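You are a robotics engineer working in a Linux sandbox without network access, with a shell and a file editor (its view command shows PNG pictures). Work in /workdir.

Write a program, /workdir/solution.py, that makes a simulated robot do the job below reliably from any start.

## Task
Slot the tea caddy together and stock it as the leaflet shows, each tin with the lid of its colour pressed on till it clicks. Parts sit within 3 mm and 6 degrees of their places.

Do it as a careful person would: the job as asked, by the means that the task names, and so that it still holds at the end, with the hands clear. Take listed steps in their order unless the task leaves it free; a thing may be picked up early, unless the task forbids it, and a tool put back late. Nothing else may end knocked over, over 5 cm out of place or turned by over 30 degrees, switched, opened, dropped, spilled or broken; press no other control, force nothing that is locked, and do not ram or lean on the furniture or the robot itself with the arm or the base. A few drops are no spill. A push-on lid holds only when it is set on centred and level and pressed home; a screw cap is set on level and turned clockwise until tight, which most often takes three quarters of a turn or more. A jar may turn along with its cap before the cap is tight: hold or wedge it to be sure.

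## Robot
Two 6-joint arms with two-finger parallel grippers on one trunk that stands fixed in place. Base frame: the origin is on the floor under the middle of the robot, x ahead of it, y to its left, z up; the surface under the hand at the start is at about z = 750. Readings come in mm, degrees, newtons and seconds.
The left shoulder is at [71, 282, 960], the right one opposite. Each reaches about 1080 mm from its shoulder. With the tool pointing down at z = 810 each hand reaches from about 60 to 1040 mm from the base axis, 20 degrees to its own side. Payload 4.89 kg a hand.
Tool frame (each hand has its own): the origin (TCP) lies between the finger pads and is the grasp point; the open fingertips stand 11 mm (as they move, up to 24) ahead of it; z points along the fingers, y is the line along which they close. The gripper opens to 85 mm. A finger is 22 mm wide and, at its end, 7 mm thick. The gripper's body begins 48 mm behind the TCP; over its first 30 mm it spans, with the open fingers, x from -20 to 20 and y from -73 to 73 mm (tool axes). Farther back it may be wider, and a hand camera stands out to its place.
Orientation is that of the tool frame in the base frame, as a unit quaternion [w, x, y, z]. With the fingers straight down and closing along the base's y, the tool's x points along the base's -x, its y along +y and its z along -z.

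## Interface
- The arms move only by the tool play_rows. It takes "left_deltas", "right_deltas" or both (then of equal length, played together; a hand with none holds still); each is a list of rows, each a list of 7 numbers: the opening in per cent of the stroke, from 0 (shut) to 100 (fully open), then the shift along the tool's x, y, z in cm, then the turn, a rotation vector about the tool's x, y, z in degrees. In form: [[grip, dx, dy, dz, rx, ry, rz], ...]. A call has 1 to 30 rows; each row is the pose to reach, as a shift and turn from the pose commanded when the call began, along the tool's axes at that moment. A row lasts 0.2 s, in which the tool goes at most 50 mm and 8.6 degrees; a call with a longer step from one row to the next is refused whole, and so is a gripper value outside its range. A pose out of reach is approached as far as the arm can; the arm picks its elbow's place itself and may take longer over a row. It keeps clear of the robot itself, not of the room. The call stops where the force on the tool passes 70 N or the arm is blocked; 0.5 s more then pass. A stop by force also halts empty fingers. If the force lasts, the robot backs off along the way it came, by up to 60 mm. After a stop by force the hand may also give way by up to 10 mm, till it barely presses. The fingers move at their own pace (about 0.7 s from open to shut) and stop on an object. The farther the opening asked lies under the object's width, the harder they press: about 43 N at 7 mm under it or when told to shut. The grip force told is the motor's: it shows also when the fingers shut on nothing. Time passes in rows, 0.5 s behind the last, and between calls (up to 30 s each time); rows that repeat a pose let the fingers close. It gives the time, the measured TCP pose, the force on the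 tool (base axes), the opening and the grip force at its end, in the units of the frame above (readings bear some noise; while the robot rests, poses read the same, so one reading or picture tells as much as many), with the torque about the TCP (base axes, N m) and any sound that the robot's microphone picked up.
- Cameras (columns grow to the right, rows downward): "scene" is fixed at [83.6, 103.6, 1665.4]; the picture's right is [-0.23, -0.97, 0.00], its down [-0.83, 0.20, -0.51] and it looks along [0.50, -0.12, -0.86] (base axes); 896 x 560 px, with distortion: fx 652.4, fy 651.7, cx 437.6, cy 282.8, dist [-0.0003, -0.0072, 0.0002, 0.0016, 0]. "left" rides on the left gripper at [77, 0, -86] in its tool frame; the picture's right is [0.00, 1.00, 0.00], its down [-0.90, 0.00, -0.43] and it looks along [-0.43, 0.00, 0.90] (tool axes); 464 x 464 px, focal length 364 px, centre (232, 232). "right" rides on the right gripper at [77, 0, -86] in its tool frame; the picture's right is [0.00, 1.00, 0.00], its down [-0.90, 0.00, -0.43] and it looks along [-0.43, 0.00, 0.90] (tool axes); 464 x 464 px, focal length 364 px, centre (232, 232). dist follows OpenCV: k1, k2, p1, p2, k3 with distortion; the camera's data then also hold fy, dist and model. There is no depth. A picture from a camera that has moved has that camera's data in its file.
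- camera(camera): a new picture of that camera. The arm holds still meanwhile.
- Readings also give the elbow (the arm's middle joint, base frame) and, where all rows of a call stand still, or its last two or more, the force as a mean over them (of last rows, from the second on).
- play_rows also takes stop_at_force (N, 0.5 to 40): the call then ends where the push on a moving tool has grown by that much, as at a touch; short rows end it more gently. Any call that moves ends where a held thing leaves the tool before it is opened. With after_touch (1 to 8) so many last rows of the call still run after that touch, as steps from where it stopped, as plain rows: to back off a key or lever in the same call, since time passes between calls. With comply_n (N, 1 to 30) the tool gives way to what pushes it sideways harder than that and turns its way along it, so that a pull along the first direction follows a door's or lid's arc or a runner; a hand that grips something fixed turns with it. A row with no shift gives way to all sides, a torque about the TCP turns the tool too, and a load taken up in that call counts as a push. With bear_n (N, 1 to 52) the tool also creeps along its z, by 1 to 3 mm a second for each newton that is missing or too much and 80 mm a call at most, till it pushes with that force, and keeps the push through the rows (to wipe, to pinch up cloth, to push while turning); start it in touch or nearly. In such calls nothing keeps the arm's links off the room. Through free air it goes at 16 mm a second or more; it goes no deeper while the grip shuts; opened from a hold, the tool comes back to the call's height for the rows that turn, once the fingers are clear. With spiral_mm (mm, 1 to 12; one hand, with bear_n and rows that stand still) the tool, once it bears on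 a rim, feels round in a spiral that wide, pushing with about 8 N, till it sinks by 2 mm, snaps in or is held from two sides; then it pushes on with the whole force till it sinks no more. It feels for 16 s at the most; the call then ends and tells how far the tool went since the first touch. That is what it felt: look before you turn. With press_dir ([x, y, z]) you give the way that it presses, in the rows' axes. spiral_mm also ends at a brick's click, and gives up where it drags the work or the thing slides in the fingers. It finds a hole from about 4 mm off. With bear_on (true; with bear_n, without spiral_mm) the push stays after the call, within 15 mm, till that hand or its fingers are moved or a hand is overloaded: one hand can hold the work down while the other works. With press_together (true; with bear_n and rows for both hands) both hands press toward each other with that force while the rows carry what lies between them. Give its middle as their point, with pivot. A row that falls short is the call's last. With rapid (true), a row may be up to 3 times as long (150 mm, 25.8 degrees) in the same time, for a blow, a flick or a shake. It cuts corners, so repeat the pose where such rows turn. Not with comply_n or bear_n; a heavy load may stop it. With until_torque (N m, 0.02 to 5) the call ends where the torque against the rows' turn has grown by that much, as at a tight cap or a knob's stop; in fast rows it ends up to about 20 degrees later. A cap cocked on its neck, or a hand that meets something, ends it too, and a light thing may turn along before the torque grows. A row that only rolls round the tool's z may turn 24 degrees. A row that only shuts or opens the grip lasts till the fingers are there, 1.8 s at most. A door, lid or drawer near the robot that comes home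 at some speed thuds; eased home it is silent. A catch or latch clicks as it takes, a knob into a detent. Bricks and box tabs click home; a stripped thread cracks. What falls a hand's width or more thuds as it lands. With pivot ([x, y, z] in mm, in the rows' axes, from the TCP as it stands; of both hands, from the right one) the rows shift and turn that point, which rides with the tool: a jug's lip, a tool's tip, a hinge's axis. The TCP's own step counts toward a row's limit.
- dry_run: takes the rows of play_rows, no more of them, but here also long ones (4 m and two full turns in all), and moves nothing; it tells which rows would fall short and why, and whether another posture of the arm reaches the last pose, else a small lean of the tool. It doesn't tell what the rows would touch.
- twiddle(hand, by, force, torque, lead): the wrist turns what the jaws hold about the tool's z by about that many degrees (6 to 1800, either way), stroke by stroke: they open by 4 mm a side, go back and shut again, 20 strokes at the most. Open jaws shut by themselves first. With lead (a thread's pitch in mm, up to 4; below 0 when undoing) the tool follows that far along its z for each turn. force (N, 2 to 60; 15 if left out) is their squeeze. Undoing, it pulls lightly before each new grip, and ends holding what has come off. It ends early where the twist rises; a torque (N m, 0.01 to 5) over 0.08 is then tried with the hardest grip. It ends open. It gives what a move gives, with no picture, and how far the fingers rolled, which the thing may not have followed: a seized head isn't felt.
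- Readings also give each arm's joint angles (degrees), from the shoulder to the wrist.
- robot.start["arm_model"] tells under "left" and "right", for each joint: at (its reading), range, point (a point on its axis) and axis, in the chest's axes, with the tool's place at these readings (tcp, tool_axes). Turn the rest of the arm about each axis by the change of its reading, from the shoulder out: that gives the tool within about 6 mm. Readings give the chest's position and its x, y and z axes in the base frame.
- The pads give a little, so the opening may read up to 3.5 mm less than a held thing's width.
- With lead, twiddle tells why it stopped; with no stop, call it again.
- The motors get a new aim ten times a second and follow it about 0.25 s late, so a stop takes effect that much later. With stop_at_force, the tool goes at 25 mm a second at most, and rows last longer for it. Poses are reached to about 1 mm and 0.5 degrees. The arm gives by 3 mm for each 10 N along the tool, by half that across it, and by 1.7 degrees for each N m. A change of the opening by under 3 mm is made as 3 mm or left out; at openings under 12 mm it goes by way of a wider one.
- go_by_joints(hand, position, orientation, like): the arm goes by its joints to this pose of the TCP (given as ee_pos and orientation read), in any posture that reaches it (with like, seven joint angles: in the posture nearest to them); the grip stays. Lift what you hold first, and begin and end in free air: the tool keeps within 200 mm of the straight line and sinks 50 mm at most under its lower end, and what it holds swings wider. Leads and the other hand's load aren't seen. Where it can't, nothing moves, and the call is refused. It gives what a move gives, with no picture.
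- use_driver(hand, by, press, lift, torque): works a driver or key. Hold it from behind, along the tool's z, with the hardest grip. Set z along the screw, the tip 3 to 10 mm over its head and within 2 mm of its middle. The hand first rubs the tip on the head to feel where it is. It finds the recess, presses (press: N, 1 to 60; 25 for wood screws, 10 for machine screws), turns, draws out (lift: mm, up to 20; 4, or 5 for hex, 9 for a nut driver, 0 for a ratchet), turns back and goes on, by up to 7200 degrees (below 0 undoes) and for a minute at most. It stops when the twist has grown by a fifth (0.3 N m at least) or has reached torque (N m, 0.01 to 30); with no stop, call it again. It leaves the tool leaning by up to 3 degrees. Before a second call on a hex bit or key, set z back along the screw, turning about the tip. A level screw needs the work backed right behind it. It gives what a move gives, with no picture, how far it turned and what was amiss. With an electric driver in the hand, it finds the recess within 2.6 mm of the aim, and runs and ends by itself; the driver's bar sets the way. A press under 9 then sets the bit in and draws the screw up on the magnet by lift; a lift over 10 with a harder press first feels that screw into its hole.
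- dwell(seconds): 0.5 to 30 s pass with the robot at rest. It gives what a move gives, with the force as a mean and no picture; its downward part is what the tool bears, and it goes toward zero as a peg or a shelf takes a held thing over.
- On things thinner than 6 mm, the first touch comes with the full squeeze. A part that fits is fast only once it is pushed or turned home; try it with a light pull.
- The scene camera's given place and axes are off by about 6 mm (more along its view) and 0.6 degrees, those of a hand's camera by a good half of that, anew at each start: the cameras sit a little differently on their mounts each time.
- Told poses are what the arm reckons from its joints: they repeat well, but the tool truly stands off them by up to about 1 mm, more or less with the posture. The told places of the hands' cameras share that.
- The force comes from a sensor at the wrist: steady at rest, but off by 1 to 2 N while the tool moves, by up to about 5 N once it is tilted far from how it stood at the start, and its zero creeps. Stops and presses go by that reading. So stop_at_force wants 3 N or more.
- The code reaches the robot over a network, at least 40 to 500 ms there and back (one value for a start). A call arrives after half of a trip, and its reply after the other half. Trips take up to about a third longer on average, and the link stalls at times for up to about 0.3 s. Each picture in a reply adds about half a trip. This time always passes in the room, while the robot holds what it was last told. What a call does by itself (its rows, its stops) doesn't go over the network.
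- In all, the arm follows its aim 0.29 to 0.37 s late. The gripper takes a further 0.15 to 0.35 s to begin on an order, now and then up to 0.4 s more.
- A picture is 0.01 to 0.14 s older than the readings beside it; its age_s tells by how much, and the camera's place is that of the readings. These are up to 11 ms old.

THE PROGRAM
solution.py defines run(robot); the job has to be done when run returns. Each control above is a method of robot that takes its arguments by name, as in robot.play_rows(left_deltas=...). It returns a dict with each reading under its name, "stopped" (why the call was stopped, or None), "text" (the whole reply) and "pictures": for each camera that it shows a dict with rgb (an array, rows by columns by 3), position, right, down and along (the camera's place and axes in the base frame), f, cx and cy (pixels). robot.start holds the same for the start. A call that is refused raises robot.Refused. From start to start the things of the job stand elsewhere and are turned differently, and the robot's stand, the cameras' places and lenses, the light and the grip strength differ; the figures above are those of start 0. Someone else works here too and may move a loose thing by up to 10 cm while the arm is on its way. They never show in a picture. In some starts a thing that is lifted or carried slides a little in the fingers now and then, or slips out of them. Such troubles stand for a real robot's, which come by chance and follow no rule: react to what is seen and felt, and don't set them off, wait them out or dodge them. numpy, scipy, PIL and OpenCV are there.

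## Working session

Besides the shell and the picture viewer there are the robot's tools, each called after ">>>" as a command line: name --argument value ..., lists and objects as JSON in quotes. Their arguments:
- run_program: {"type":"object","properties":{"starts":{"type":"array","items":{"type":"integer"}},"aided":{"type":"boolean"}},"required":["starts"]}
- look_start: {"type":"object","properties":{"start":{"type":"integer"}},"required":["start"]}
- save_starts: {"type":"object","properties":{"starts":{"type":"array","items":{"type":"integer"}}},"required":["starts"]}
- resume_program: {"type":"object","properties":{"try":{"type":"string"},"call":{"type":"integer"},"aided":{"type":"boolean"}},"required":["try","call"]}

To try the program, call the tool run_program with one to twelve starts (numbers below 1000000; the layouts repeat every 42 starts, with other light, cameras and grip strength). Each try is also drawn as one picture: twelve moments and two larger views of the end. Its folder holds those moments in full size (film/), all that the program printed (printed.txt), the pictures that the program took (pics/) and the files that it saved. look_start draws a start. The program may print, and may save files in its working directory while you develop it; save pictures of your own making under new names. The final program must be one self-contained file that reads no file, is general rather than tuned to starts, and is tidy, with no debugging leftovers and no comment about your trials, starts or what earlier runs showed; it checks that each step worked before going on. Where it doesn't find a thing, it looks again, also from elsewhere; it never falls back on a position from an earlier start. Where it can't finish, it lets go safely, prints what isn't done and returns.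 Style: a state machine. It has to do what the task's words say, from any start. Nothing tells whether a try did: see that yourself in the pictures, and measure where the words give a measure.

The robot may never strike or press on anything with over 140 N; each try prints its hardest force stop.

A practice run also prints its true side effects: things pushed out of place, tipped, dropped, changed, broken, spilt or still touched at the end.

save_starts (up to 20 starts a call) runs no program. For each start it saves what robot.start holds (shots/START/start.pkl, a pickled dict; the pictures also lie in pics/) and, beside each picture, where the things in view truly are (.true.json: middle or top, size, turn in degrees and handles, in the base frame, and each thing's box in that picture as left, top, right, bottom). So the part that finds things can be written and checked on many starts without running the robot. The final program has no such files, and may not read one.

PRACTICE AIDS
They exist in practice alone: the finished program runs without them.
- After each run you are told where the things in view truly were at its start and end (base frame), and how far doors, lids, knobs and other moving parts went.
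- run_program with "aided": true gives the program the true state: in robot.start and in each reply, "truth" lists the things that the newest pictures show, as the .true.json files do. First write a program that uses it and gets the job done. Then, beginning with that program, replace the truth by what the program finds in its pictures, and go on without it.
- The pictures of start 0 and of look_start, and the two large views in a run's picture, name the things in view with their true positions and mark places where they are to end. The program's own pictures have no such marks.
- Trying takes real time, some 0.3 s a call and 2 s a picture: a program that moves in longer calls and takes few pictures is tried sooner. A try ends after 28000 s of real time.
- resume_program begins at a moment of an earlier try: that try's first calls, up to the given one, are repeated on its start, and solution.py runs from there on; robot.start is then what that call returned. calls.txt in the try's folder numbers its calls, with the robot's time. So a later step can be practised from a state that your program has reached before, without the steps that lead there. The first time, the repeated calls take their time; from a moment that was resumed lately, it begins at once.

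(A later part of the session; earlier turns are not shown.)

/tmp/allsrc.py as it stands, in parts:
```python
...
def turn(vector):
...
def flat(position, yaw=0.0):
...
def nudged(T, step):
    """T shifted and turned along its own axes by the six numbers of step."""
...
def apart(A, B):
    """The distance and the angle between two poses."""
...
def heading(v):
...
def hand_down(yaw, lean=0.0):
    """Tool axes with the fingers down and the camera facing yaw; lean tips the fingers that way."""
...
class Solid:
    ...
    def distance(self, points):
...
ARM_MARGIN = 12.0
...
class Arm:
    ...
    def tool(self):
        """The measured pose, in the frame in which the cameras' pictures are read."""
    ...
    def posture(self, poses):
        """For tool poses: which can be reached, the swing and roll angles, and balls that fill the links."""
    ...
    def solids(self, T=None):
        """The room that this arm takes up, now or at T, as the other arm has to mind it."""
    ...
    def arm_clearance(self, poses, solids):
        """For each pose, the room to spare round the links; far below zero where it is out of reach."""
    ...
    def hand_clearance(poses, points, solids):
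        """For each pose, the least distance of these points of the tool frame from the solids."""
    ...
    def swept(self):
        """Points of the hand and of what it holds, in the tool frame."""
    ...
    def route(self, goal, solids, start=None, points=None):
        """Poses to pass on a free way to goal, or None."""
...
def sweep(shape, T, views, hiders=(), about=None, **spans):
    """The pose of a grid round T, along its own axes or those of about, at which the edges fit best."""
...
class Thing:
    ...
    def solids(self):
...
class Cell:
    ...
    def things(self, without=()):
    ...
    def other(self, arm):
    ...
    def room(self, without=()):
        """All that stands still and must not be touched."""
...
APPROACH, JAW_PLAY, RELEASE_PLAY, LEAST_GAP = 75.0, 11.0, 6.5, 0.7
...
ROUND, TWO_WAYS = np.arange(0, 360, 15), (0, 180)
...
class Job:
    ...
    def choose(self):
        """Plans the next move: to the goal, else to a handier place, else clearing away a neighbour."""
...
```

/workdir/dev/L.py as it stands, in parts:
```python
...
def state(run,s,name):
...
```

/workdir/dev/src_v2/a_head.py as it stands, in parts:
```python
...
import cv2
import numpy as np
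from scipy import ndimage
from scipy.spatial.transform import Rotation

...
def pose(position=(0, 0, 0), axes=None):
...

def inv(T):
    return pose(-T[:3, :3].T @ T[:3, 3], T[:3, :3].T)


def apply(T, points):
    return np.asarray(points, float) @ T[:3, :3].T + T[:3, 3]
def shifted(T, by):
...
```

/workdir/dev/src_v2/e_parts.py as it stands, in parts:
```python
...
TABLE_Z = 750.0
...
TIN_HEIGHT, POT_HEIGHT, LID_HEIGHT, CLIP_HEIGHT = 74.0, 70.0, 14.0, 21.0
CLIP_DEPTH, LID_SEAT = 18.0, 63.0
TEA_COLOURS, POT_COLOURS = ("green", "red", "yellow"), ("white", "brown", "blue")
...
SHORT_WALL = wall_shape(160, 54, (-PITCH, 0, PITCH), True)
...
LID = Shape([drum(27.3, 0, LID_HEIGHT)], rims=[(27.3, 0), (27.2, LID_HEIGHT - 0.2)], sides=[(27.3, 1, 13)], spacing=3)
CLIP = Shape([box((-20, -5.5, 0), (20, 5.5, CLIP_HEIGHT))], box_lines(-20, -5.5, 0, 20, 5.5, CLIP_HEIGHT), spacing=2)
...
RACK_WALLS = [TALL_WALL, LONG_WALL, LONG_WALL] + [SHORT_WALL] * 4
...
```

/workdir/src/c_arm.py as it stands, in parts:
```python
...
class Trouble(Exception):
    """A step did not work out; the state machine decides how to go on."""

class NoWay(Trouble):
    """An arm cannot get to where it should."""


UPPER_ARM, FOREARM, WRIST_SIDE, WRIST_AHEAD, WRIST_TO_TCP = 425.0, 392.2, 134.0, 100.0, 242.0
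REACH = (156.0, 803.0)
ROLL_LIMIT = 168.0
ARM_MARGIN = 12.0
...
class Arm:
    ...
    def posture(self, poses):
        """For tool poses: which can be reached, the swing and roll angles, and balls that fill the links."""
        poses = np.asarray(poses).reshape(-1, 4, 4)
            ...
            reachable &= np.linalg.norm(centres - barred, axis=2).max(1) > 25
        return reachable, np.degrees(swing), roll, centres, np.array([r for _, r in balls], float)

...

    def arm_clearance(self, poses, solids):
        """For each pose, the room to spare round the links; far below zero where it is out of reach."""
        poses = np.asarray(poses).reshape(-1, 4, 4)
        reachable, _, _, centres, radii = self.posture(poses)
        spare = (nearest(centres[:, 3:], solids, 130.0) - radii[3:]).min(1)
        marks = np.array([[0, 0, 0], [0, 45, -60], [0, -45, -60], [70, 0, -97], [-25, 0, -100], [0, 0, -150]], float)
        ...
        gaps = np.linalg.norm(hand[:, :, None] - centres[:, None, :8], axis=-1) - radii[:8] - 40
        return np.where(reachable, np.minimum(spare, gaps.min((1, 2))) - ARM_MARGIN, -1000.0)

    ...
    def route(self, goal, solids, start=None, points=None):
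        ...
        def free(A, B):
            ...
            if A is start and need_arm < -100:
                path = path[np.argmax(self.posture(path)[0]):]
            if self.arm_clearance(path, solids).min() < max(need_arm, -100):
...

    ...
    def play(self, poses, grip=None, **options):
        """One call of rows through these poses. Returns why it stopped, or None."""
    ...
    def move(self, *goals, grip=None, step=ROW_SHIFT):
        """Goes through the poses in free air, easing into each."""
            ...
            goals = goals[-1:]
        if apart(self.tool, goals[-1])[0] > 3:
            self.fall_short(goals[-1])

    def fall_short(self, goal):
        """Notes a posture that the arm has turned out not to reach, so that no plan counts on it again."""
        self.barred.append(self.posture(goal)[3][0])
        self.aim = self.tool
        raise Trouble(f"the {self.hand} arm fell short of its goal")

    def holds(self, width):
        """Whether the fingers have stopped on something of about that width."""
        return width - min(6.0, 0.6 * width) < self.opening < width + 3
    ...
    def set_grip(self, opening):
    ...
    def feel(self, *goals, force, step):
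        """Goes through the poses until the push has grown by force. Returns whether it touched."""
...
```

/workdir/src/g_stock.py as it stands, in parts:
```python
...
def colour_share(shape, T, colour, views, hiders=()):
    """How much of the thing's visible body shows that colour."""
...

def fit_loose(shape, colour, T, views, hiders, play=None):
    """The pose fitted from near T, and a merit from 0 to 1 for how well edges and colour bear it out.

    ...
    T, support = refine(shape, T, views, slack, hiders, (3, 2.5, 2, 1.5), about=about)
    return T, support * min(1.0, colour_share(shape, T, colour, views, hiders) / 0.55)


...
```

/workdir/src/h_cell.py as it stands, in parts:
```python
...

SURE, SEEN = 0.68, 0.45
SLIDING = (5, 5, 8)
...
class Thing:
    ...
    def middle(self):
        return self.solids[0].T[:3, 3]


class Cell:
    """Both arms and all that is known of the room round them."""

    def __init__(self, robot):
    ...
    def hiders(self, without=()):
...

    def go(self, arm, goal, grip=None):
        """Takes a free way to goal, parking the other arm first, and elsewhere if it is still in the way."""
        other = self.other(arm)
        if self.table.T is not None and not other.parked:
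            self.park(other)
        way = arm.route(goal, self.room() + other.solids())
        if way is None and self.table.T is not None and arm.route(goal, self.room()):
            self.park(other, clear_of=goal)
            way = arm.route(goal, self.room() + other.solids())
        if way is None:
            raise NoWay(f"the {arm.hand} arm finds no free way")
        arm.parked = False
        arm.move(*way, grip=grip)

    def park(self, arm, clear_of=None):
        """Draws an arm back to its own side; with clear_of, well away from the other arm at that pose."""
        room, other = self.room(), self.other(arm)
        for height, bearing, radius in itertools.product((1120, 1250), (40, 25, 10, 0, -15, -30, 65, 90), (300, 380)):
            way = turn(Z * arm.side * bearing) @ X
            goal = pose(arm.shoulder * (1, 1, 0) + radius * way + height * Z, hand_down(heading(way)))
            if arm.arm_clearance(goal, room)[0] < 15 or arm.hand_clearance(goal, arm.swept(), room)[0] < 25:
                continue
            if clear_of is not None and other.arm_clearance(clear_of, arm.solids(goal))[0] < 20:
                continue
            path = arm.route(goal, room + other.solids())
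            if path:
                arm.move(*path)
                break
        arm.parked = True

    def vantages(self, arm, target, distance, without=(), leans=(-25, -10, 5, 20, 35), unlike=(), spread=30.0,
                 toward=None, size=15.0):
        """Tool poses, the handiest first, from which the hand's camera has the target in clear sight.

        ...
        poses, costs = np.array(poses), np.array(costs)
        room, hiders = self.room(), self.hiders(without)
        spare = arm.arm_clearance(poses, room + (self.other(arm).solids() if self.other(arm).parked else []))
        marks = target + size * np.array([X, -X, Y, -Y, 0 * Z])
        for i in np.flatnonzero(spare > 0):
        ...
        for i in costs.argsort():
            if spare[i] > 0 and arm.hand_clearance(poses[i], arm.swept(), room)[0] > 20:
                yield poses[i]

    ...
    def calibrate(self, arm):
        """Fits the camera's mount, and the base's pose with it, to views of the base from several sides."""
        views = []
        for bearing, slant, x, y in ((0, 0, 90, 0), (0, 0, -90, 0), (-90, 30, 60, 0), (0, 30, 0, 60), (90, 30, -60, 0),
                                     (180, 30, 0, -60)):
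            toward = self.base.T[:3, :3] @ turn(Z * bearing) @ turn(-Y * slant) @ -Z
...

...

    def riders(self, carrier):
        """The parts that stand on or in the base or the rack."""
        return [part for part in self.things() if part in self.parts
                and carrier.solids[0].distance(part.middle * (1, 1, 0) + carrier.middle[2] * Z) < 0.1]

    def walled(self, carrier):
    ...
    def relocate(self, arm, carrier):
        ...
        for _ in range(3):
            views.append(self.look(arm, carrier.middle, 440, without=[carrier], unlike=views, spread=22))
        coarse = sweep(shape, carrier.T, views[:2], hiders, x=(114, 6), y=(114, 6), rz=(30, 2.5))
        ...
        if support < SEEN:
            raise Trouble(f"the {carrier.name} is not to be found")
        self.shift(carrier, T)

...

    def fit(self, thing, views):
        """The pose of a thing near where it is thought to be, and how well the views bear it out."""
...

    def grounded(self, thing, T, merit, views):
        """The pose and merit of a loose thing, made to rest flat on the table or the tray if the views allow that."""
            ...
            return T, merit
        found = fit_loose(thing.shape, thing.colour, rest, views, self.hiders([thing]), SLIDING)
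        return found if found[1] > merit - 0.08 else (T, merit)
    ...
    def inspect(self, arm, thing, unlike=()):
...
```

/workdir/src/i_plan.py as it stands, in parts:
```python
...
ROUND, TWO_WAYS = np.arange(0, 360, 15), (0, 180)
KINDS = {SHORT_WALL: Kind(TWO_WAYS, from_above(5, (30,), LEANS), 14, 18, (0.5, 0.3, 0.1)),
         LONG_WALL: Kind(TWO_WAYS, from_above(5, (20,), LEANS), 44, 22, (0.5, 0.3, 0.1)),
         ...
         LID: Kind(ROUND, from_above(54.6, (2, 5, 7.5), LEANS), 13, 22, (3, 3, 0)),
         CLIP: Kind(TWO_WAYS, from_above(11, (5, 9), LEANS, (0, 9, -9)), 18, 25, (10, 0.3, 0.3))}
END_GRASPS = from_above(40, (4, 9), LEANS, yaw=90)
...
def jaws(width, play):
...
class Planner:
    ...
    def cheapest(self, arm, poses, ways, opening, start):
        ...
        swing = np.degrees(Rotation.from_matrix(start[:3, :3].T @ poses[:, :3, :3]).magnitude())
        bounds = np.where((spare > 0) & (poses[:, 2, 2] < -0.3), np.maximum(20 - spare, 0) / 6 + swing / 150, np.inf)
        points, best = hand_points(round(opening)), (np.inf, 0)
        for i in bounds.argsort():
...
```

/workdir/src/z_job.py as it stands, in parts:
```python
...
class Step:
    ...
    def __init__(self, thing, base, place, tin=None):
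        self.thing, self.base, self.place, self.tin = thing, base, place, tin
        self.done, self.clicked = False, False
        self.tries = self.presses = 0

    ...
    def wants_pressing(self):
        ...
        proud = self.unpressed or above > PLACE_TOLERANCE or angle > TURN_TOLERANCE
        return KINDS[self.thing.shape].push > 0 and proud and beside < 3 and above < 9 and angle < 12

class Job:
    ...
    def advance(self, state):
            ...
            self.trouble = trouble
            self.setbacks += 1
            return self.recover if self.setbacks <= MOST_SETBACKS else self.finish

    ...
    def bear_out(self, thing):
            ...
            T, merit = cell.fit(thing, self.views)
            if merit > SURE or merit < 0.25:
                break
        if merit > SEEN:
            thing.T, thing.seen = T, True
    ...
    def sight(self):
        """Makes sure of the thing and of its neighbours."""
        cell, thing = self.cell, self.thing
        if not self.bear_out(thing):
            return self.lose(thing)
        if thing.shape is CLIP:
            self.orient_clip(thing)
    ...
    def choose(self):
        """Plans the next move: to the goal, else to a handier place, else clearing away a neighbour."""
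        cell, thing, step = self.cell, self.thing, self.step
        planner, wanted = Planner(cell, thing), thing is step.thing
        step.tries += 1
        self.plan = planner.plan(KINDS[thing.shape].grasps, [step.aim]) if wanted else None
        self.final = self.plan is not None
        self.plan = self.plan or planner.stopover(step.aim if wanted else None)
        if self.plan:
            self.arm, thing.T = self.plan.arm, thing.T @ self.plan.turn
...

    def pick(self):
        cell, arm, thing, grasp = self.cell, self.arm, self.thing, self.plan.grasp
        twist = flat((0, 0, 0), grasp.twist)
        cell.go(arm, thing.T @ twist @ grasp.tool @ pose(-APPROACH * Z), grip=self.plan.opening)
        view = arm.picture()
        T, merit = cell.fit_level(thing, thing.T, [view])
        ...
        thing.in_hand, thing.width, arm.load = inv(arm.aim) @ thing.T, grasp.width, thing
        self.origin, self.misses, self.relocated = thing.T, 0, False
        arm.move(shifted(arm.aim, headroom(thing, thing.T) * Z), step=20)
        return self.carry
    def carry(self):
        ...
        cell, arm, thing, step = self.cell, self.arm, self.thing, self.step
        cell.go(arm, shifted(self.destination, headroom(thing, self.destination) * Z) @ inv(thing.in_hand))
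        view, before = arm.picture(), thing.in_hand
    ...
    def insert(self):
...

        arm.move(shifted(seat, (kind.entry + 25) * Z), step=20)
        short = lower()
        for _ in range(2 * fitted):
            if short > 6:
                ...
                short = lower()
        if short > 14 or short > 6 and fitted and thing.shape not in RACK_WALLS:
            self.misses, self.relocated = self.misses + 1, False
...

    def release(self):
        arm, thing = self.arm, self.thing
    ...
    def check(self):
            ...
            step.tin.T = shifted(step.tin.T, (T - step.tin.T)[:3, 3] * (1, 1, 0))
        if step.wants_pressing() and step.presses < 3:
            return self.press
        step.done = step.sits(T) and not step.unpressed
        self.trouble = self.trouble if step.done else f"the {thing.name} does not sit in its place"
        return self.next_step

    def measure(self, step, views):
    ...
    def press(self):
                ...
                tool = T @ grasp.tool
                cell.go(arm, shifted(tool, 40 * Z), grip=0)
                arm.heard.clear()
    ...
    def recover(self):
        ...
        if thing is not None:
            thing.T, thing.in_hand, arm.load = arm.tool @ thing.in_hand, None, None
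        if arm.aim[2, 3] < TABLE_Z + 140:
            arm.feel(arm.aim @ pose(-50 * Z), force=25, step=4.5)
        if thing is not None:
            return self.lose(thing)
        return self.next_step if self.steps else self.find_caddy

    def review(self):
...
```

View /workdir/runs/017_start20/film.png

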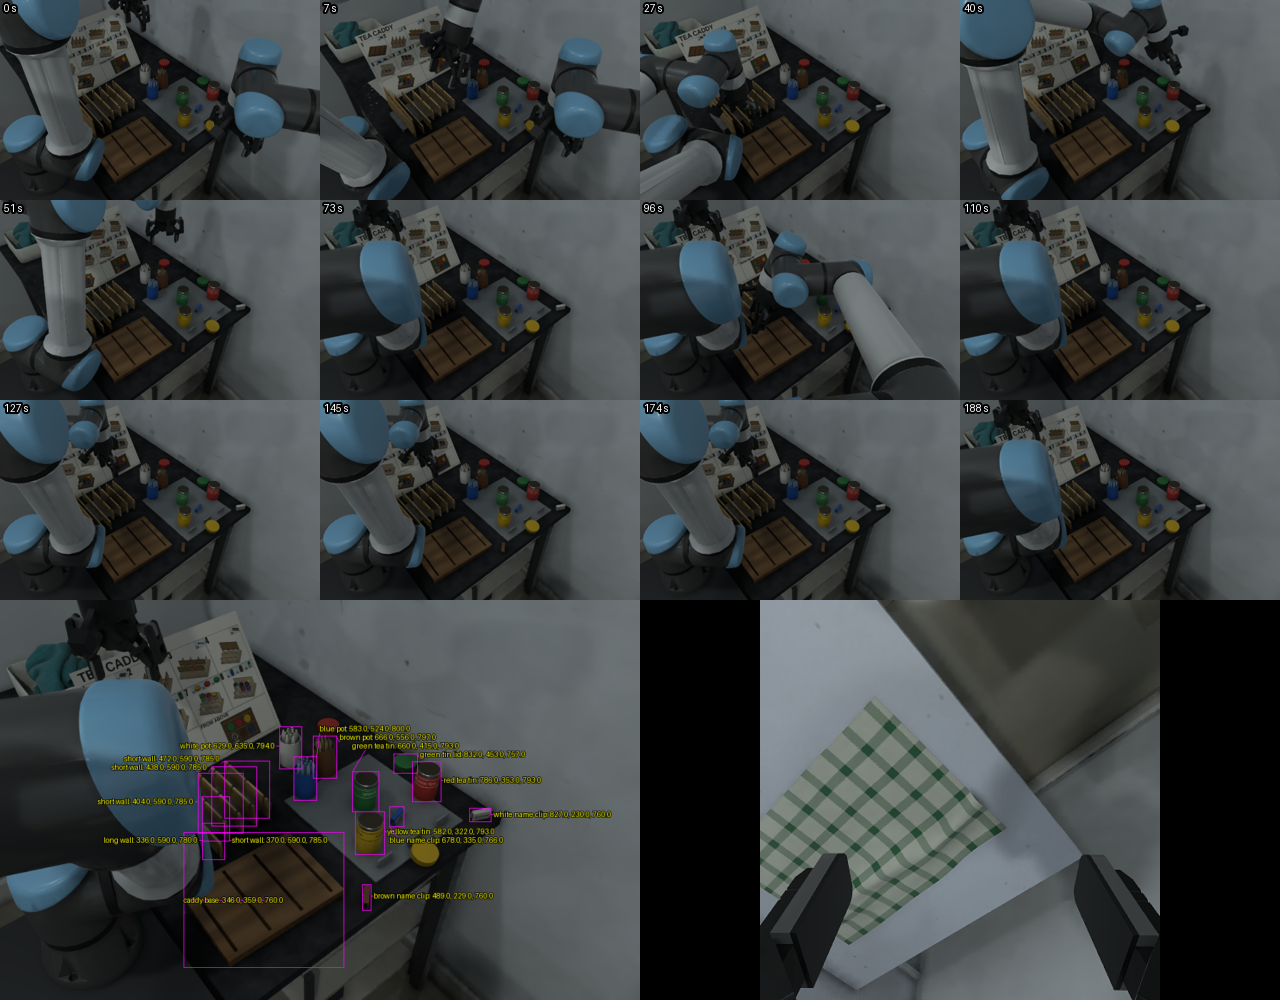

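```bash
cd /workdir && python - <<'E'
import re
s=open('src/a_head.py').read()
s=s.replace('''def inv(T):
    return pose(-T[:3, :3].T @ T[:3, 3], T[:3, :3].T)


''','').replace("import numpy as np\n","import numpy as np\nfrom numpy.linalg import inv\n")
open('src/a_head.py','w').write(s)
E
grep -n -A3 "^recover" runs/017_start12/log.txt | cut -c1-150 | head -30; ls runs/017_start12 | grep -E "state_2[2-5]"
cd dev; cat > t41.py <<'E'
from L import *
def norm(j):
    for t in j.cell.things(): t.T=pose(t.T[:3,3],Rotation.from_matrix(t.T[:3,:3]).as_matrix())
j=state(17,12,'234_choose');c=j.cell;norm(j)
r=j.choose();p=j.plan;a=p.arm
goal=j.thing.T@p.grasp.tool@pose(-APPROACH*Z)
print(a.hand,p.cost,goal, a.aim, a.posture([a.aim,goal])[:3])
sol=c.room()+c.other(a).solids()
print(a.arm_clearance([a.aim,goal],sol),a.hand_clearance([a.aim,goal],a.swept(),sol),a.opening)
print(a.route(goal,sol))
for h in (900,960,1030,1110):
    T=shifted(goal,max(h-goal[2,3],0)*Z);print(h,a.arm_clearance(T,sol),a.hand_clearance(T,a.swept(),sol),a.posture(T)[:3])
E
python t41.py
```

```text
138:recover brown name clip call 236 pic 70 t 512 the left arm finds no free way
139-   feel 25 False 0.6 [0.1, 0.4, -0.7]
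140-sight brown name clip call 238 pic 70 t 517 
141-   fit brown name clip 1 0.84 [0.9, 8.6]
--
146:recover brown name clip call 247 pic 72 t 551 the left arm finds no free way
147-   feel 25 False -0.1 [0.2, 1.1, 0.2]
148-sight brown name clip call 249 pic 72 t 556 
149-   fit brown name clip 1 0.91 [0.9, 3.6]
state_225_check.pkl
state_227_sight.pkl
state_235_choose.pkl
state_236_recover.pkl
state_238_sight.pkl
state_246_choose.pkl
state_247_recover.pkl
state_249_sight.pkl
state_253_choose.pklTraceback (most recent call last):
  File "/workdir/dev/t41.py", line 4, in <module>
    j=state(17,12,'234_choose');c=j.cell;norm(j)
  File "/workdir/dev/L.py", line 63, in state
    f=name if '/' in name else glob.glob(f'/workdir/runs/{int(run):03d}_start{s}/state_{name}*')[0]
                               ~~~~~~~~~~~~~~~~~~~~~~~~~~~~~~~~~~~~~~~~~~~~~~~~~~~~~~~~~~~~~~~~~^^^
IndexError: list index out of range
```

```bash
cd /workdir/dev; sed -i 's/234_choose/235_choose/' t41.py; python t41.py
```

```text
left 7.5716463793861575 [[   0.68    0.15    0.71  462.85]
 [   0.11   -0.99    0.11 -293.61]
 [   0.72   -0.     -0.69  826.54]
 [   0.      0.      0.      1.  ]] [[   1.     -0.     -0.09  551.37]
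 [  -0.     -1.     -0.   -288.04]
 [  -0.09    0.     -1.    861.32]
 [   0.      0.      0.      1.  ]] (array([ True,  True]), array([-45.29, -62.78]), array([-134.89, -115.63]))
[ 50.  -34.6] [30. 30.] 12.8
None
900 [-11.61] [30.] (array([ True]), array([-62.78]), array([-115.63]))
960 [-8.75] [30.] (array([ True]), array([-62.78]), array([-115.63]))
1030 [-8.76] [30.] (array([ True]), array([-62.78]), array([-115.63]))
1110 [-4.84] [30.] (array([ True]), array([-62.78]), array([-115.63]))
```

```bash
cd /workdir/dev; cat >> t41.py <<'E'
print('room only',a.arm_clearance([a.aim,goal],c.room()),a.route(goal,c.room()) is not None, c.right.aim, c.right.parked)
print(a.posture(goal)[3][0][-8:])
arm=c.right;room=c.room();other=a
for height, bearing, radius in itertools.product((1120, 1250), (40, 25, 10, 0, -15, -30, 65, 90), (300, 380)):
    way = turn(Z * arm.side * bearing) @ X
    g = pose(arm.shoulder * (1, 1, 0) + radius * way + height * Z, hand_down(heading(way)))
    print(height,bearing,radius,arm.arm_clearance(g, room).round(),arm.hand_clearance(g, arm.swept(), room).round(),other.arm_clearance(goal, arm.solids(g)).round(),arm.route(g, room + other.solids()) is not None)
E
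python t41.py | tail -48
```

```text
900 [-11.61] [30.] (array([ True]), array([-62.78]), array([-115.63]))
960 [-8.75] [30.] (array([ True]), array([-62.78]), array([-115.63]))
1030 [-8.76] [30.] (array([ True]), array([-62.78]), array([-115.63]))
1110 [-4.84] [30.] (array([ True]), array([-62.78]), array([-115.63]))
room only [50.   20.44] True [[  -0.77    0.64    0.    289.91]
 [   0.64    0.77   -0.   -612.74]
 [  -0.      0.     -1.   1120.  ]
 [   0.      0.      0.      1.  ]] True
[[ 344.38 -132.63  997.87]
 [ 388.25 -163.27  962.9 ]
 [ 321.56 -197.57  962.9 ]
 [ 236.   -214.87  955.1 ]
 [ 246.86 -235.99  962.9 ]
 [ 272.49 -323.26 1011.41]
 [ 290.31 -320.48  994.1 ]
 [ 333.09 -313.82  952.55]]
1120 40 300 [50.] [30.] [-35.] True
1120 40 380 [50.] [30.] [-33.] True
1120 25 300 [50.] [30.] [-25.] True
1120 25 380 [50.] [30.] [-16.] True
1120 10 300 [50.] [30.] [-2.] True
1120 10 380 [50.] [30.] [3.] True
1120 0 300 [50.] [30.] [9.] True
1120 0 380 [50.] [30.] [18.] True
1120 -15 300 [50.] [30.] [17.] True
1120 -15 380 [50.] [30.] [31.] True
1120 -30 300 [50.] [30.] [17.] True
1120 -30 380 [50.] [30.] [30.] True
1120 65 300 [50.] [30.] [-31.] True
1120 65 380 [50.] [30.] [-16.] True
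1120 90 300 [50.] [30.] [-4.] True
1120 90 380 [50.] [30.] [15.] True
1250 40 300 [50.] [30.] [-35.] True
1250 40 380 [50.] [30.] [-33.] True
1250 25 300 [50.] [30.] [-25.] True
1250 25 380 [50.] [30.] [-16.] True
1250 10 300 [50.] [30.] [-2.] True
1250 10 380 [50.] [30.] [3.] True
1250 0 300 [50.] [30.] [9.] True
1250 0 380 [50.] [30.] [18.] True
1250 -15 300 [50.] [30.] [34.] True
1250 -15 380 [50.] [30.] [46.] True
1250 -30 300 [50.] [30.] [50.] True
1250 -30 380 [50.] [30.] [50.] True
1250 65 300 [50.] [30.] [-25.] True
1250 65 380 [50.] [30.] [-16.] True
1250 90 300 [50.] [30.] [7.] True
1250 90 380 [50.] [30.] [22.] True
```

```bash
cd /workdir && python - <<'E'
def sub(f,a,b,n=1):
    s=open(f).read(); assert s.count(a)>=1,(f,a); 
    if n==1: assert s.count(a)==1,(f,a,s.count(a))
    open(f,'w').write(s.replace(a,b))
# --- arm
f='src/c_arm.py'
sub(f,'''class NoWay(Trouble):
    """An arm cannot get to where it should."""
''','''class NoWay(Trouble):
    """An arm cannot get to where it should."""


class Lost(Trouble):
    """A fixture has been searched for in vain."""
''')
sub(f,'''    def arm_clearance(self, poses, solids):''','''    def perches(self):
        """Poses in which the arm may wait, the usual one first."""
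        for height, bearing, radius in itertools.product((1120, 1250), (40, 25, 10, 0, -15, -30, 65, 90), (300, 380)):
            way = turn(Z * self.side * bearing) @ X
            yield pose(self.shoulder * (1, 1, 0) + radius * way + height * Z, hand_down(heading(way)))

    def keeps_off(self, T, solids, margin=0.0):
        """Whether at T both the links and the hand have room to spare."""
        return self.arm_clearance(T, solids)[0] > margin and self.hand_clearance(T, self.swept(), solids)[0] > 22

    def arm_clearance(self, poses, solids):''')
sub(f,'''        if apart(self.tool, goals[-1])[0] > 3:
            self.fall_short(goals[-1])

    def fall_short(self, goal):
        """Notes a posture that the arm has turned out not to reach, so that no plan counts on it again."""
        self.barred.append(self.posture(goal)[3][0])
        self.aim = self.tool
''','''        if apart(self.tool, goals[-1])[0] > 3:
            self.fall_short(goals[-1])

    def bar(self, goal):
        """Notes a posture that the arm has turned out not to get to, so that the next plan does not count on it."""
        self.barred.append(self.posture(goal)[3][0])

    def fall_short(self, goal):
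        self.bar(goal)
        self.aim = self.tool
''')
# --- stock
f='src/g_stock.py'
sub(f,'''def fit_loose(shape, colour, T, views, hiders, play=None):''','''def fit_loose(shape, colour, T, views, hiders, play=None, colourful=0.55):''')
sub(f,'''colour_share(shape, T, colour, views, hiders) / 0.55)''','''colour_share(shape, T, colour, views, hiders) / colourful)''')
# --- cell
f='src/h_cell.py'
s=open(f).read()
a=s.index('    def go(self');b=s.index('    def vantages(')
s=s[:a]+'''    def go(self, arm, goal, grip=None):
        """Takes a free way to goal, parking the other arm first, and elsewhere if it is still in the way."""
        other, room = self.other(arm), self.room()

        def way_past(T):
            return arm.route(goal, room + other.solids(T)) if arm.keeps_off(goal, other.solids(T)) else None

        if self.table.T is not None and not other.parked:
            self.park(other)
        way = way_past(other.aim)
        if way is None and self.table.T is not None and arm.route(goal, room):
            self.park(other, lambda T: arm.keeps_off(goal, other.solids(T), 20) and way_past(T))
            way = way_past(other.aim)
        if way is None:
            raise NoWay(f"the {arm.hand} arm finds no free way")
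        arm.parked = False
        arm.move(*way, grip=grip)

    def park(self, arm, suits=lambda T: True):
        """Draws an arm back to its own side."""
        room = self.room()
        for goal in arm.perches():
            way = arm.keeps_off(goal, room, 15) and suits(goal) and arm.route(goal, room + self.other(arm).solids())
            if way:
                arm.move(*way)
                break
        arm.parked = True

'''+s[b:]
open(f,'w').write(s)
sub(f,'''        room, hiders = self.room(), self.hiders(without)
        spare = arm.arm_clearance(poses, room + (self.other(arm).solids() if self.other(arm).parked else []))
''','''        other, hiders = self.other(arm), self.hiders(without)
        room = self.room() + (other.solids() if other.parked else [] if self.table.T is None else other.solids(next(other.perches())))
        spare = arm.arm_clearance(poses, room)
''')
sub(f,'''            if spare[i] > 0 and arm.hand_clearance(poses[i], arm.swept(), room)[0] > 20:''','''            if spare[i] > 0 and arm.keeps_off(poses[i], room):''')
sub(f,'''440, without=[carrier], unlike=views, spread=22))''','''440, without=[carrier], unlike=views, spread=20, toward=-Z))''')
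sub(f,'''            raise Trouble(f"the {carrier.name} is not to be found")''','''            raise Lost(f"the {carrier.name} is not to be found")''')
sub(f,'''    def riders(self, carrier):
        """The parts that stand on or in the base or the rack."""
        return [part for part in self.things() if part in self.parts
                and carrier.solids[0].distance(part.middle * (1, 1, 0) + carrier.middle[2] * Z) < 0.1]
''','''    def riders(self, carrier):
        """The parts that stand on or in the base or the rack."""
        return [part for part in self.things() if part in self.parts and carrier.lies_under(part.middle)]
''')
sub(f,'''        return self.solids[0].T[:3, 3]

''','''        return self.solids[0].T[:3, 3]

    def lies_under(self, point):
        return self.solids[0].distance(point * (1, 1, 0) + self.middle[2] * Z) < 0.1

''')
s=open(f).read()
a=s.index('    def fit(self');b=s.index('    def grounded(')
s=s[:a]+'''    def fit_from(self, thing, T, views, play=None):
        """One fit from T; in the shade of the caddy a thing shows less of its colour than it does standing free."""
        colourful = 0.22 if self.base.lies_under(T[:3, 3]) else 0.55
        return fit_loose(thing.shape, thing.colour, T, views, self.hiders([thing]), play, colourful)

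    def fit(self, thing, views):
        """The pose of a thing near where it is thought to be, and how well the views bear it out."""
        found = self.fit_from(thing, thing.T, views)
        if found[1] < CLEAR:
            T = sweep(thing.shape, thing.T, views, self.hiders([thing]), x=(6, 1.5), y=(6, 1.5), z=(4.5, 1.5))
            found = max(found, self.fit_from(thing, T, views), key=merit_of)
        return self.grounded(thing, *found, views)

    def fit_level(self, thing, T, views, play=SLIDING):
        """Like fit, for a thing that has the height and the tilt of T and so much play round it."""
        found = self.fit_from(thing, T, views, play)
        if found[1] < CLEAR:
            T = sweep(thing.shape, T, views, self.hiders([thing]), flat(T[:3, 3], heading(T[:3, 0])),
                      x=(1.5 * play[0], 1.5), y=(1.5 * play[1], 1.5))
            found = max(found, self.fit_from(thing, T, views, play), key=merit_of)
        return found

'''+s[b:]
s=s.replace("found = fit_loose(thing.shape, thing.colour, rest, views, self.hiders([thing]), SLIDING)","found = self.fit_from(thing, rest, views, SLIDING)")
s=s.replace("SURE, SEEN = 0.68, 0.45","CLEAR, SURE, SEEN = 0.82, 0.68, 0.45")
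open(f,'w').write(s)
# --- plan
f='src/i_plan.py'
sub(f,"from_above(5, (30,), LEANS), 14","from_above(5, (30,), LEANS, (0, 24, -24, 44, -44)), 14")
sub(f,'''        bounds = np.where((spare > 0) & (poses[:, 2, 2] < -0.3), np.maximum(20 - spare, 0) / 6 + swing / 150, np.inf)
''','''        other = self.cell.other(arm)
        crowded = arm.arm_clearance(poses, other.solids(next(other.perches()))) < 10
        bounds = np.where((spare > 0) & (poses[:, 2, 2] < -0.3), np.maximum(20 - spare, 0) / 6 + swing / 150 + 8 * crowded, np.inf)
''')
sub('src/e_parts.py',"CLIP_DEPTH, LID_SEAT = 18.0, 63.0","CLIP_DEPTH, LID_SEAT = 17.4, 63.0")
sub(f,"18, 25, (10, 0.3, 0.3))","18, 25, (10, 0.6, 0.5))")
# --- job
f='src/z_job.py'
sub(f,"        self.done, self.clicked = False, False\n","        self.done = self.clicked = self.checked = False\n")
sub(f,"return KINDS[self.thing.shape].push > 0 and proud and beside < 3 and above < 9 and angle < 12",
      "return self.thing.shape in (CLIP, LID) and self.presses < 3 and proud and beside < 3 and -3 < above < 9 and angle < 12")
sub(f,"if step.wants_pressing() and step.presses < 3:","if step.wants_pressing():")
sub(f,"            self.setbacks += 1\n","            self.setbacks += 8 if isinstance(trouble, Lost) else 1\n")
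sub(f,"            if merit > SURE or merit < 0.25:\n                break\n        if merit > SEEN:","            if merit > CLEAR or merit < 0.25:\n                break\n        if merit > SEEN:")
sub(f,'''        cell, thing = self.cell, self.thing
        if not self.bear_out(thing):
            return self.lose(thing)
''','''        cell, thing, step = self.cell, self.thing, self.step
        if not self.bear_out(thing):
            return self.lose(thing)
        if thing is step.thing and not step.checked and (step.sits(thing.T) or step.wants_pressing()):
            self.final = True
            return self.check
''')
sub(f,'''        cell.go(arm, thing.T @ twist @ grasp.tool @ pose(-APPROACH * Z), grip=self.plan.opening)
''','''        self.reach(thing.T @ twist @ grasp.tool @ pose(-APPROACH * Z), self.plan.opening)
''')
sub(f,'''    def pick(self):''','''    def reach(self, goal, grip=None):
        try:
            self.cell.go(self.arm, goal, grip)
        except NoWay:
            self.arm.bar(goal)
            raise

    def pick(self):''')
sub(f,"        cell.go(arm, shifted(self.destination, headroom(thing, self.destination) * Z) @ inv(thing.in_hand))","        self.reach(shifted(self.destination, headroom(thing, self.destination) * Z) @ inv(thing.in_hand))")
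sub(f,"                cell.go(arm, shifted(tool, 40 * Z), grip=0)","                self.reach(shifted(tool, 40 * Z), 0)")
sub(f,"        self.origin, self.misses, self.relocated = thing.T, 0, False\n","        self.origin, self.misses, self.relocated, self.step.checked = thing.T, 0, False, False\n")
sub(f,'''        arm.move(shifted(seat, (kind.entry + 25) * Z), step=20)
        short = lower()
''','''        if not (self.final and thing.shape is SHORT_WALL and self.tip_in()):
            arm.move(shifted(seat, (kind.entry + 25) * Z), step=20)
        short = lower()
''')
sub(f,"        if short > 14 or short > 6 and fitted and thing.shape not in RACK_WALLS:","        if short > (14 if not fitted else 3 if self.final and thing.shape in RACK_WALLS else 6):")
sub(f,'''    def release(self):''','''    def tip_in(self):
        """Sets one end of a wall into its groove and slides it up to the groove's end, so that the other end fits too."""
        arm, end = self.arm, pose(SHORT_WALL.solids[0].half[0] * X)

        def tipped(along, height, angle):
            return self.destination @ nudged(end, (along, 0, height, 0, angle, 0)) @ inv(end) @ inv(self.thing.in_hand)

        arm.move(tipped(-2.5, 30, 3), step=20)
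        if arm.feel(tipped(-2.5, 4.5, 3), force=8, step=3):
            return False
        arm.feel(tipped(1.3, 4.5, 3), force=8, step=1.5)
        return not arm.feel(tipped(1.3, 4, 1.5), tipped(1.3, 3, 0), force=8, step=1.5)

    def release(self):''')
sub(f,'''        views = []
        for _ in range(2):
            views.append(cell.inspect(self.arm, thing, views))''','''        views, step.checked = [], True
        for _ in range(2):
            views.append(cell.inspect(self.arm, thing, views))''')
sub(f,'''        self.trouble = self.trouble if step.done else f"the {thing.name} does not sit in its place"
        return self.next_step
''','''        if step.done:
            cell.left.barred, cell.right.barred = [], []
        else:
            self.trouble = f"the {thing.name} does not sit in its place"
        return self.next_step
''')
sub(f,'''            thing.T, thing.in_hand, arm.load = arm.tool @ thing.in_hand, None, None
        if arm.aim[2, 3] < TABLE_Z + 140:
            arm.feel(arm.aim @ pose(-50 * Z), force=25, step=4.5)
        if thing is not None:
            return self.lose(thing)
        return self.next_step if self.steps else self.find_caddy
''','''            thing.T, thing.in_hand, thing.seen, arm.load = arm.tool @ thing.in_hand, None, False, None
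            arm.set_grip(jaws(thing.width, RELEASE_PLAY))
        if arm.aim[2, 3] < TABLE_Z + 140:
            arm.feel(arm.aim @ pose(-50 * Z), force=25, step=4.5)
        if thing is None:
            return self.next_step if self.steps else self.find_caddy
        below = [T for T in (self.destination, self.origin) if np.linalg.norm((T - thing.T)[:2, 3]) < 15]
        if not below:
            return self.lose(thing)
        thing.T = below[0]
        return self.sight
''')
E
grep -n "grip" src/z_job.py | head -20; grep -n -B6 -A14 "left the tool" runs/017_start7/trace.txt | cut -c1-190 | head -120
```

```text
274:    def reach(self, goal, grip=None):
276:            self.cell.go(self.arm, goal, grip)
295:        arm.set_grip(0)
297:            arm.set_grip(min(max(self.plan.opening, arm.opening + RELEASE_PLAY), STROKE))
390:        arm.set_grip(jaws(thing.width, RELEASE_PLAY))
459:            arm.set_grip(jaws(thing.width, RELEASE_PLAY))
495:                    arm.set_grip(arm.opening + 2 * JAW_PLAY)
412-left_gripper_force: 24.6
413-right_ee_pos: [290.8, -611.5, 1120.4]
414-right_force: [0.5, 0.6, 0.0]
415-right_opening: 85.2
416-right_gripper_force: 0.1
417-left joints allow a turn about the tool's z of: [80.0, -260.0]
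418:stopped in row 4 (left hand): the held thing left the tool; the commanded pose is now the measured one
419-#65 play_rows []
420-clock: 147.2
421-left_ee_pos: [416.0, -4.5, 853.6]
422-left_force: [-0.5, 0.1, 0.0]
423-left_mean force: [-0.59, 0.03, 0.09]
424-left_opening: 0.0
425-left_gripper_force: 24.4
426-right_ee_pos: [290.8, -611.5, 1120.3]
427-right_force: [0.2, 0.2, 0.2]
428-right_mean force: [0.29, 0.27, -0.05]
429-right_opening: 85.2
430-right_gripper_force: 0.1
431-left joints allow a turn about the tool's z of: [80.0, -260.0]
432-#66 play_rows [('stop_at_force', 25)]
--
562-right_ee_pos: [290.8, -611.5, 1120.3]
563-right_force: [0.2, 0.1, -0.2]
564-right_mean force: [0.01, 0.27, -0.09]
565-right_opening: 85.2
566-right_gripper_force: 0.1
567-left joints allow a turn about the tool's z of: [80.0, -270.0]
568:stopped in row 1 (left hand): the held thing left the tool; the commanded pose is now the measured one
569-#84 play_rows [('stop_at_force', 25)]
570-clock: 182.2
571-left_ee_pos: [415.6, -4.3, 902.2]
572-left_force: [-0.6, 0.1, -1.2]
573-left_opening: 0.0
574-left_gripper_force: 25.3
575-right_ee_pos: [290.8, -611.5, 1120.3]
576-right_force: [0.1, 0.1, -0.2]
577-right_opening: 85.2
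578-right_gripper_force: 0.0
579-left joints allow a turn about the tool's z of: [80.0, -270.0]
580-#85 play_rows []
581-clock: 184.5
582-left_ee_pos: [396.0, -21.0, 1029.6]
--
960-left_gripper_force: 25.2
961-right_ee_pos: [290.8, -611.5, 1120.3]
962-right_force: [-0.3, -0.1, -0.2]
963-right_opening: 85.2
964-right_gripper_force: 0.0
965-left joints allow a turn about the tool's z of: [60.0, -290.0]
966:stopped in row 5 (left hand): the held thing left the tool; the commanded pose is now the measured one
967-#132 play_rows []
968-clock: 274.8
969-left_ee_pos: [702.7, 61.1, 897.1]
970-left_force: [0.2, 0.0, -0.3]
971-left_mean force: [-0.04, 0.01, -0.2]
972-left_opening: 0.0
973-left_gripper_force: 25.3
974-right_ee_pos: [290.8, -611.5, 1120.3]
975-right_force: [-0.2, 0.1, 0.0]
976-right_mean force: [-0.32, 0.0, -0.11]
977-right_opening: 85.2
978-right_gripper_force: 0.0
979-left joints allow a turn about the tool's z of: [60.0, -290.0]
980-#133 play_rows []
```

```bash
cd /workdir && python - <<'E'
def sub(f,a,b):
    s=open(f).read(); assert s.count(a)==1,(f,a,s.count(a)); open(f,'w').write(s.replace(a,b))
sub('src/z_job.py','''None, False, None
            arm.set_grip(jaws(thing.width, RELEASE_PLAY))
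''','''None, False, None
''')
sub('src/h_cell.py',"if arm.keeps_off(goal, other.solids(T)) else None","if arm.keeps_off(goal, other.solids(T), -ARM_MARGIN / 2) else None")
E
cd dev; (python t17.py 20 12 > /tmp/a.txt 2>&1 &) ; python t17.py 19 7 5; sleep 20; cat /tmp/a.txt
```

```text
19 whcl*R:13/35 brcl*R:26/38 grliR:13/15 whpoR:15/24 brpoR:14/28 28
19 FLIP whcl*R:17/35 brcl*R:26/38 grliR:13/15 whpoR:15/24 brpoR:14/28 27
7 whcl*R:11/45 brclR:9 blclR:11 grtiR:9 reti:12/38 reliR:15/22 whpoR:12/15 brpoR:9 blpoR:9 23
7 FLIP whcl*R:14/15 whcl*:7/45 brclR:9 blclR:11 grtiR:9 reti:12/38 reliR:15/22 whpoR:12/15 brpoR:9 blpoR:9 33
5 brcl*:9/25 blclR:14/15 reti:12/38 yeli:12/33 21
5 FLIP brcl*:9/15 brcl*:7/45 blclR:14/15 reti:12/38 yeli:12/33 24
20 shwa:12/38 whcl:15/38 20
12 whclR:25/38 brcl*:7/44 blclR:13/15 retiR:15/29 grliR:13/10 whpo:9/34 blpoR:14/28 25
12 FLIP whclR:25/38 brcl*:11/14 brcl*:10/25 blclR:13/15 retiR:15/29 grliR:13/10 whpo:9/34 blpoR:14/28 35
```

```bash
cd /workdir && python - <<'E'
def sub(f,a,b):
    s=open(f).read(); assert s.count(a)==1,(f,a,s.count(a)); open(f,'w').write(s.replace(a,b))
f='src/c_arm.py'
sub(f,'''"""For tool poses: which can be reached, the swing and roll angles, and balls that fill the links."""''','''"""For tool poses: how far within reach they are, the swing and roll angles, and balls that fill the links."""''')
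sub(f,'''        return reachable, np.degrees(swing), roll, centres, np.array([r for _, r in balls], float)''','''        within = np.where(reachable, np.minimum(span - REACH[0], REACH[1] - span), 0)
        return within, np.degrees(swing), roll, centres, np.array([r for _, r in balls], float)''')
sub(f,"        reachable, _, _, centres, radii = self.posture(poses)\n        spare","        within, _, _, centres, radii = self.posture(poses)\n        spare")
sub(f,"return np.where(reachable, np.minimum(spare, gaps.min((1, 2))) - ARM_MARGIN, -1000.0)","return np.where(within > 0, np.min([spare, gaps.min((1, 2)), within + ARM_MARGIN / 2], 0) - ARM_MARGIN, -1000.0)")
sub(f,"path = path[np.argmax(self.posture(path)[0]):]","path = path[np.argmax(self.posture(path)[0] > 0):]")
f='src/z_job.py'
sub(f,'''        arm, end = self.arm, pose(SHORT_WALL.solids[0].half[0] * X)

        def tipped(along, height, angle):
            return self.destination @ nudged(end, (along, 0, height, 0, angle, 0)) @ inv(end) @ inv(self.thing.in_hand)

''','''        arm, wall = self.arm, self.thing

        def by_end(end):
            return lambda along, up, angle: self.destination @ nudged(end, (along, 0, up, 0, angle, 0)) @ inv(end) @ inv(wall.in_hand)

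        ways = [by_end(flat((0, 0, 0), yaw) @ pose(wall.shape.solids[0].half[0] * X)) for yaw in TWO_WAYS]
        tipped = max(ways, key=lambda way: arm.arm_clearance(way(0, 4, 3), self.cell.room())[0])
''')
E
cd dev; (python t17.py 20 12 > /tmp/a.txt 2>&1 &) ; python t17.py 19 7 ; sleep 5; cat /tmp/a.txt; cd ..; ./build.sh dev/hook.py
```

```text
19 whcl*R:13/35 brcl*R:34/38 reti:12/38 grliR:13/15 whpoR:15/24 brpoR:14/28 29
19 FLIP whcl*R:17/35 brcl*R:34/38 reti:12/38 grliR:13/15 whpoR:15/24 brpoR:14/28 27
7 whcl*R:12/45 brclR:9 blclR:11 grtiR:9 reti:14/38 reliR:15/22 whpoR:12/15 brpoR:9 blpoR:9 24
7 FLIP whcl*R:14/15 whcl*:7/45 brclR:9 blclR:11 grtiR:9 reti:14/38 reliR:15/22 whpoR:12/15 brpoR:9 blpoR:9 33
20 shwa:16/38 whcl:15/38 21
12 whclR:25/38 brcl*:7/44 blclR:13/15 retiR:15/29 grliR:13/10 whpo:9/32 blpoR:14/28 26
12 FLIP whclR:25/38 brcl*:11/14 brcl*:10/25 blclR:13/15 retiR:15/29 grliR:13/10 whpo:9/32 blpoR:14/28 36
```

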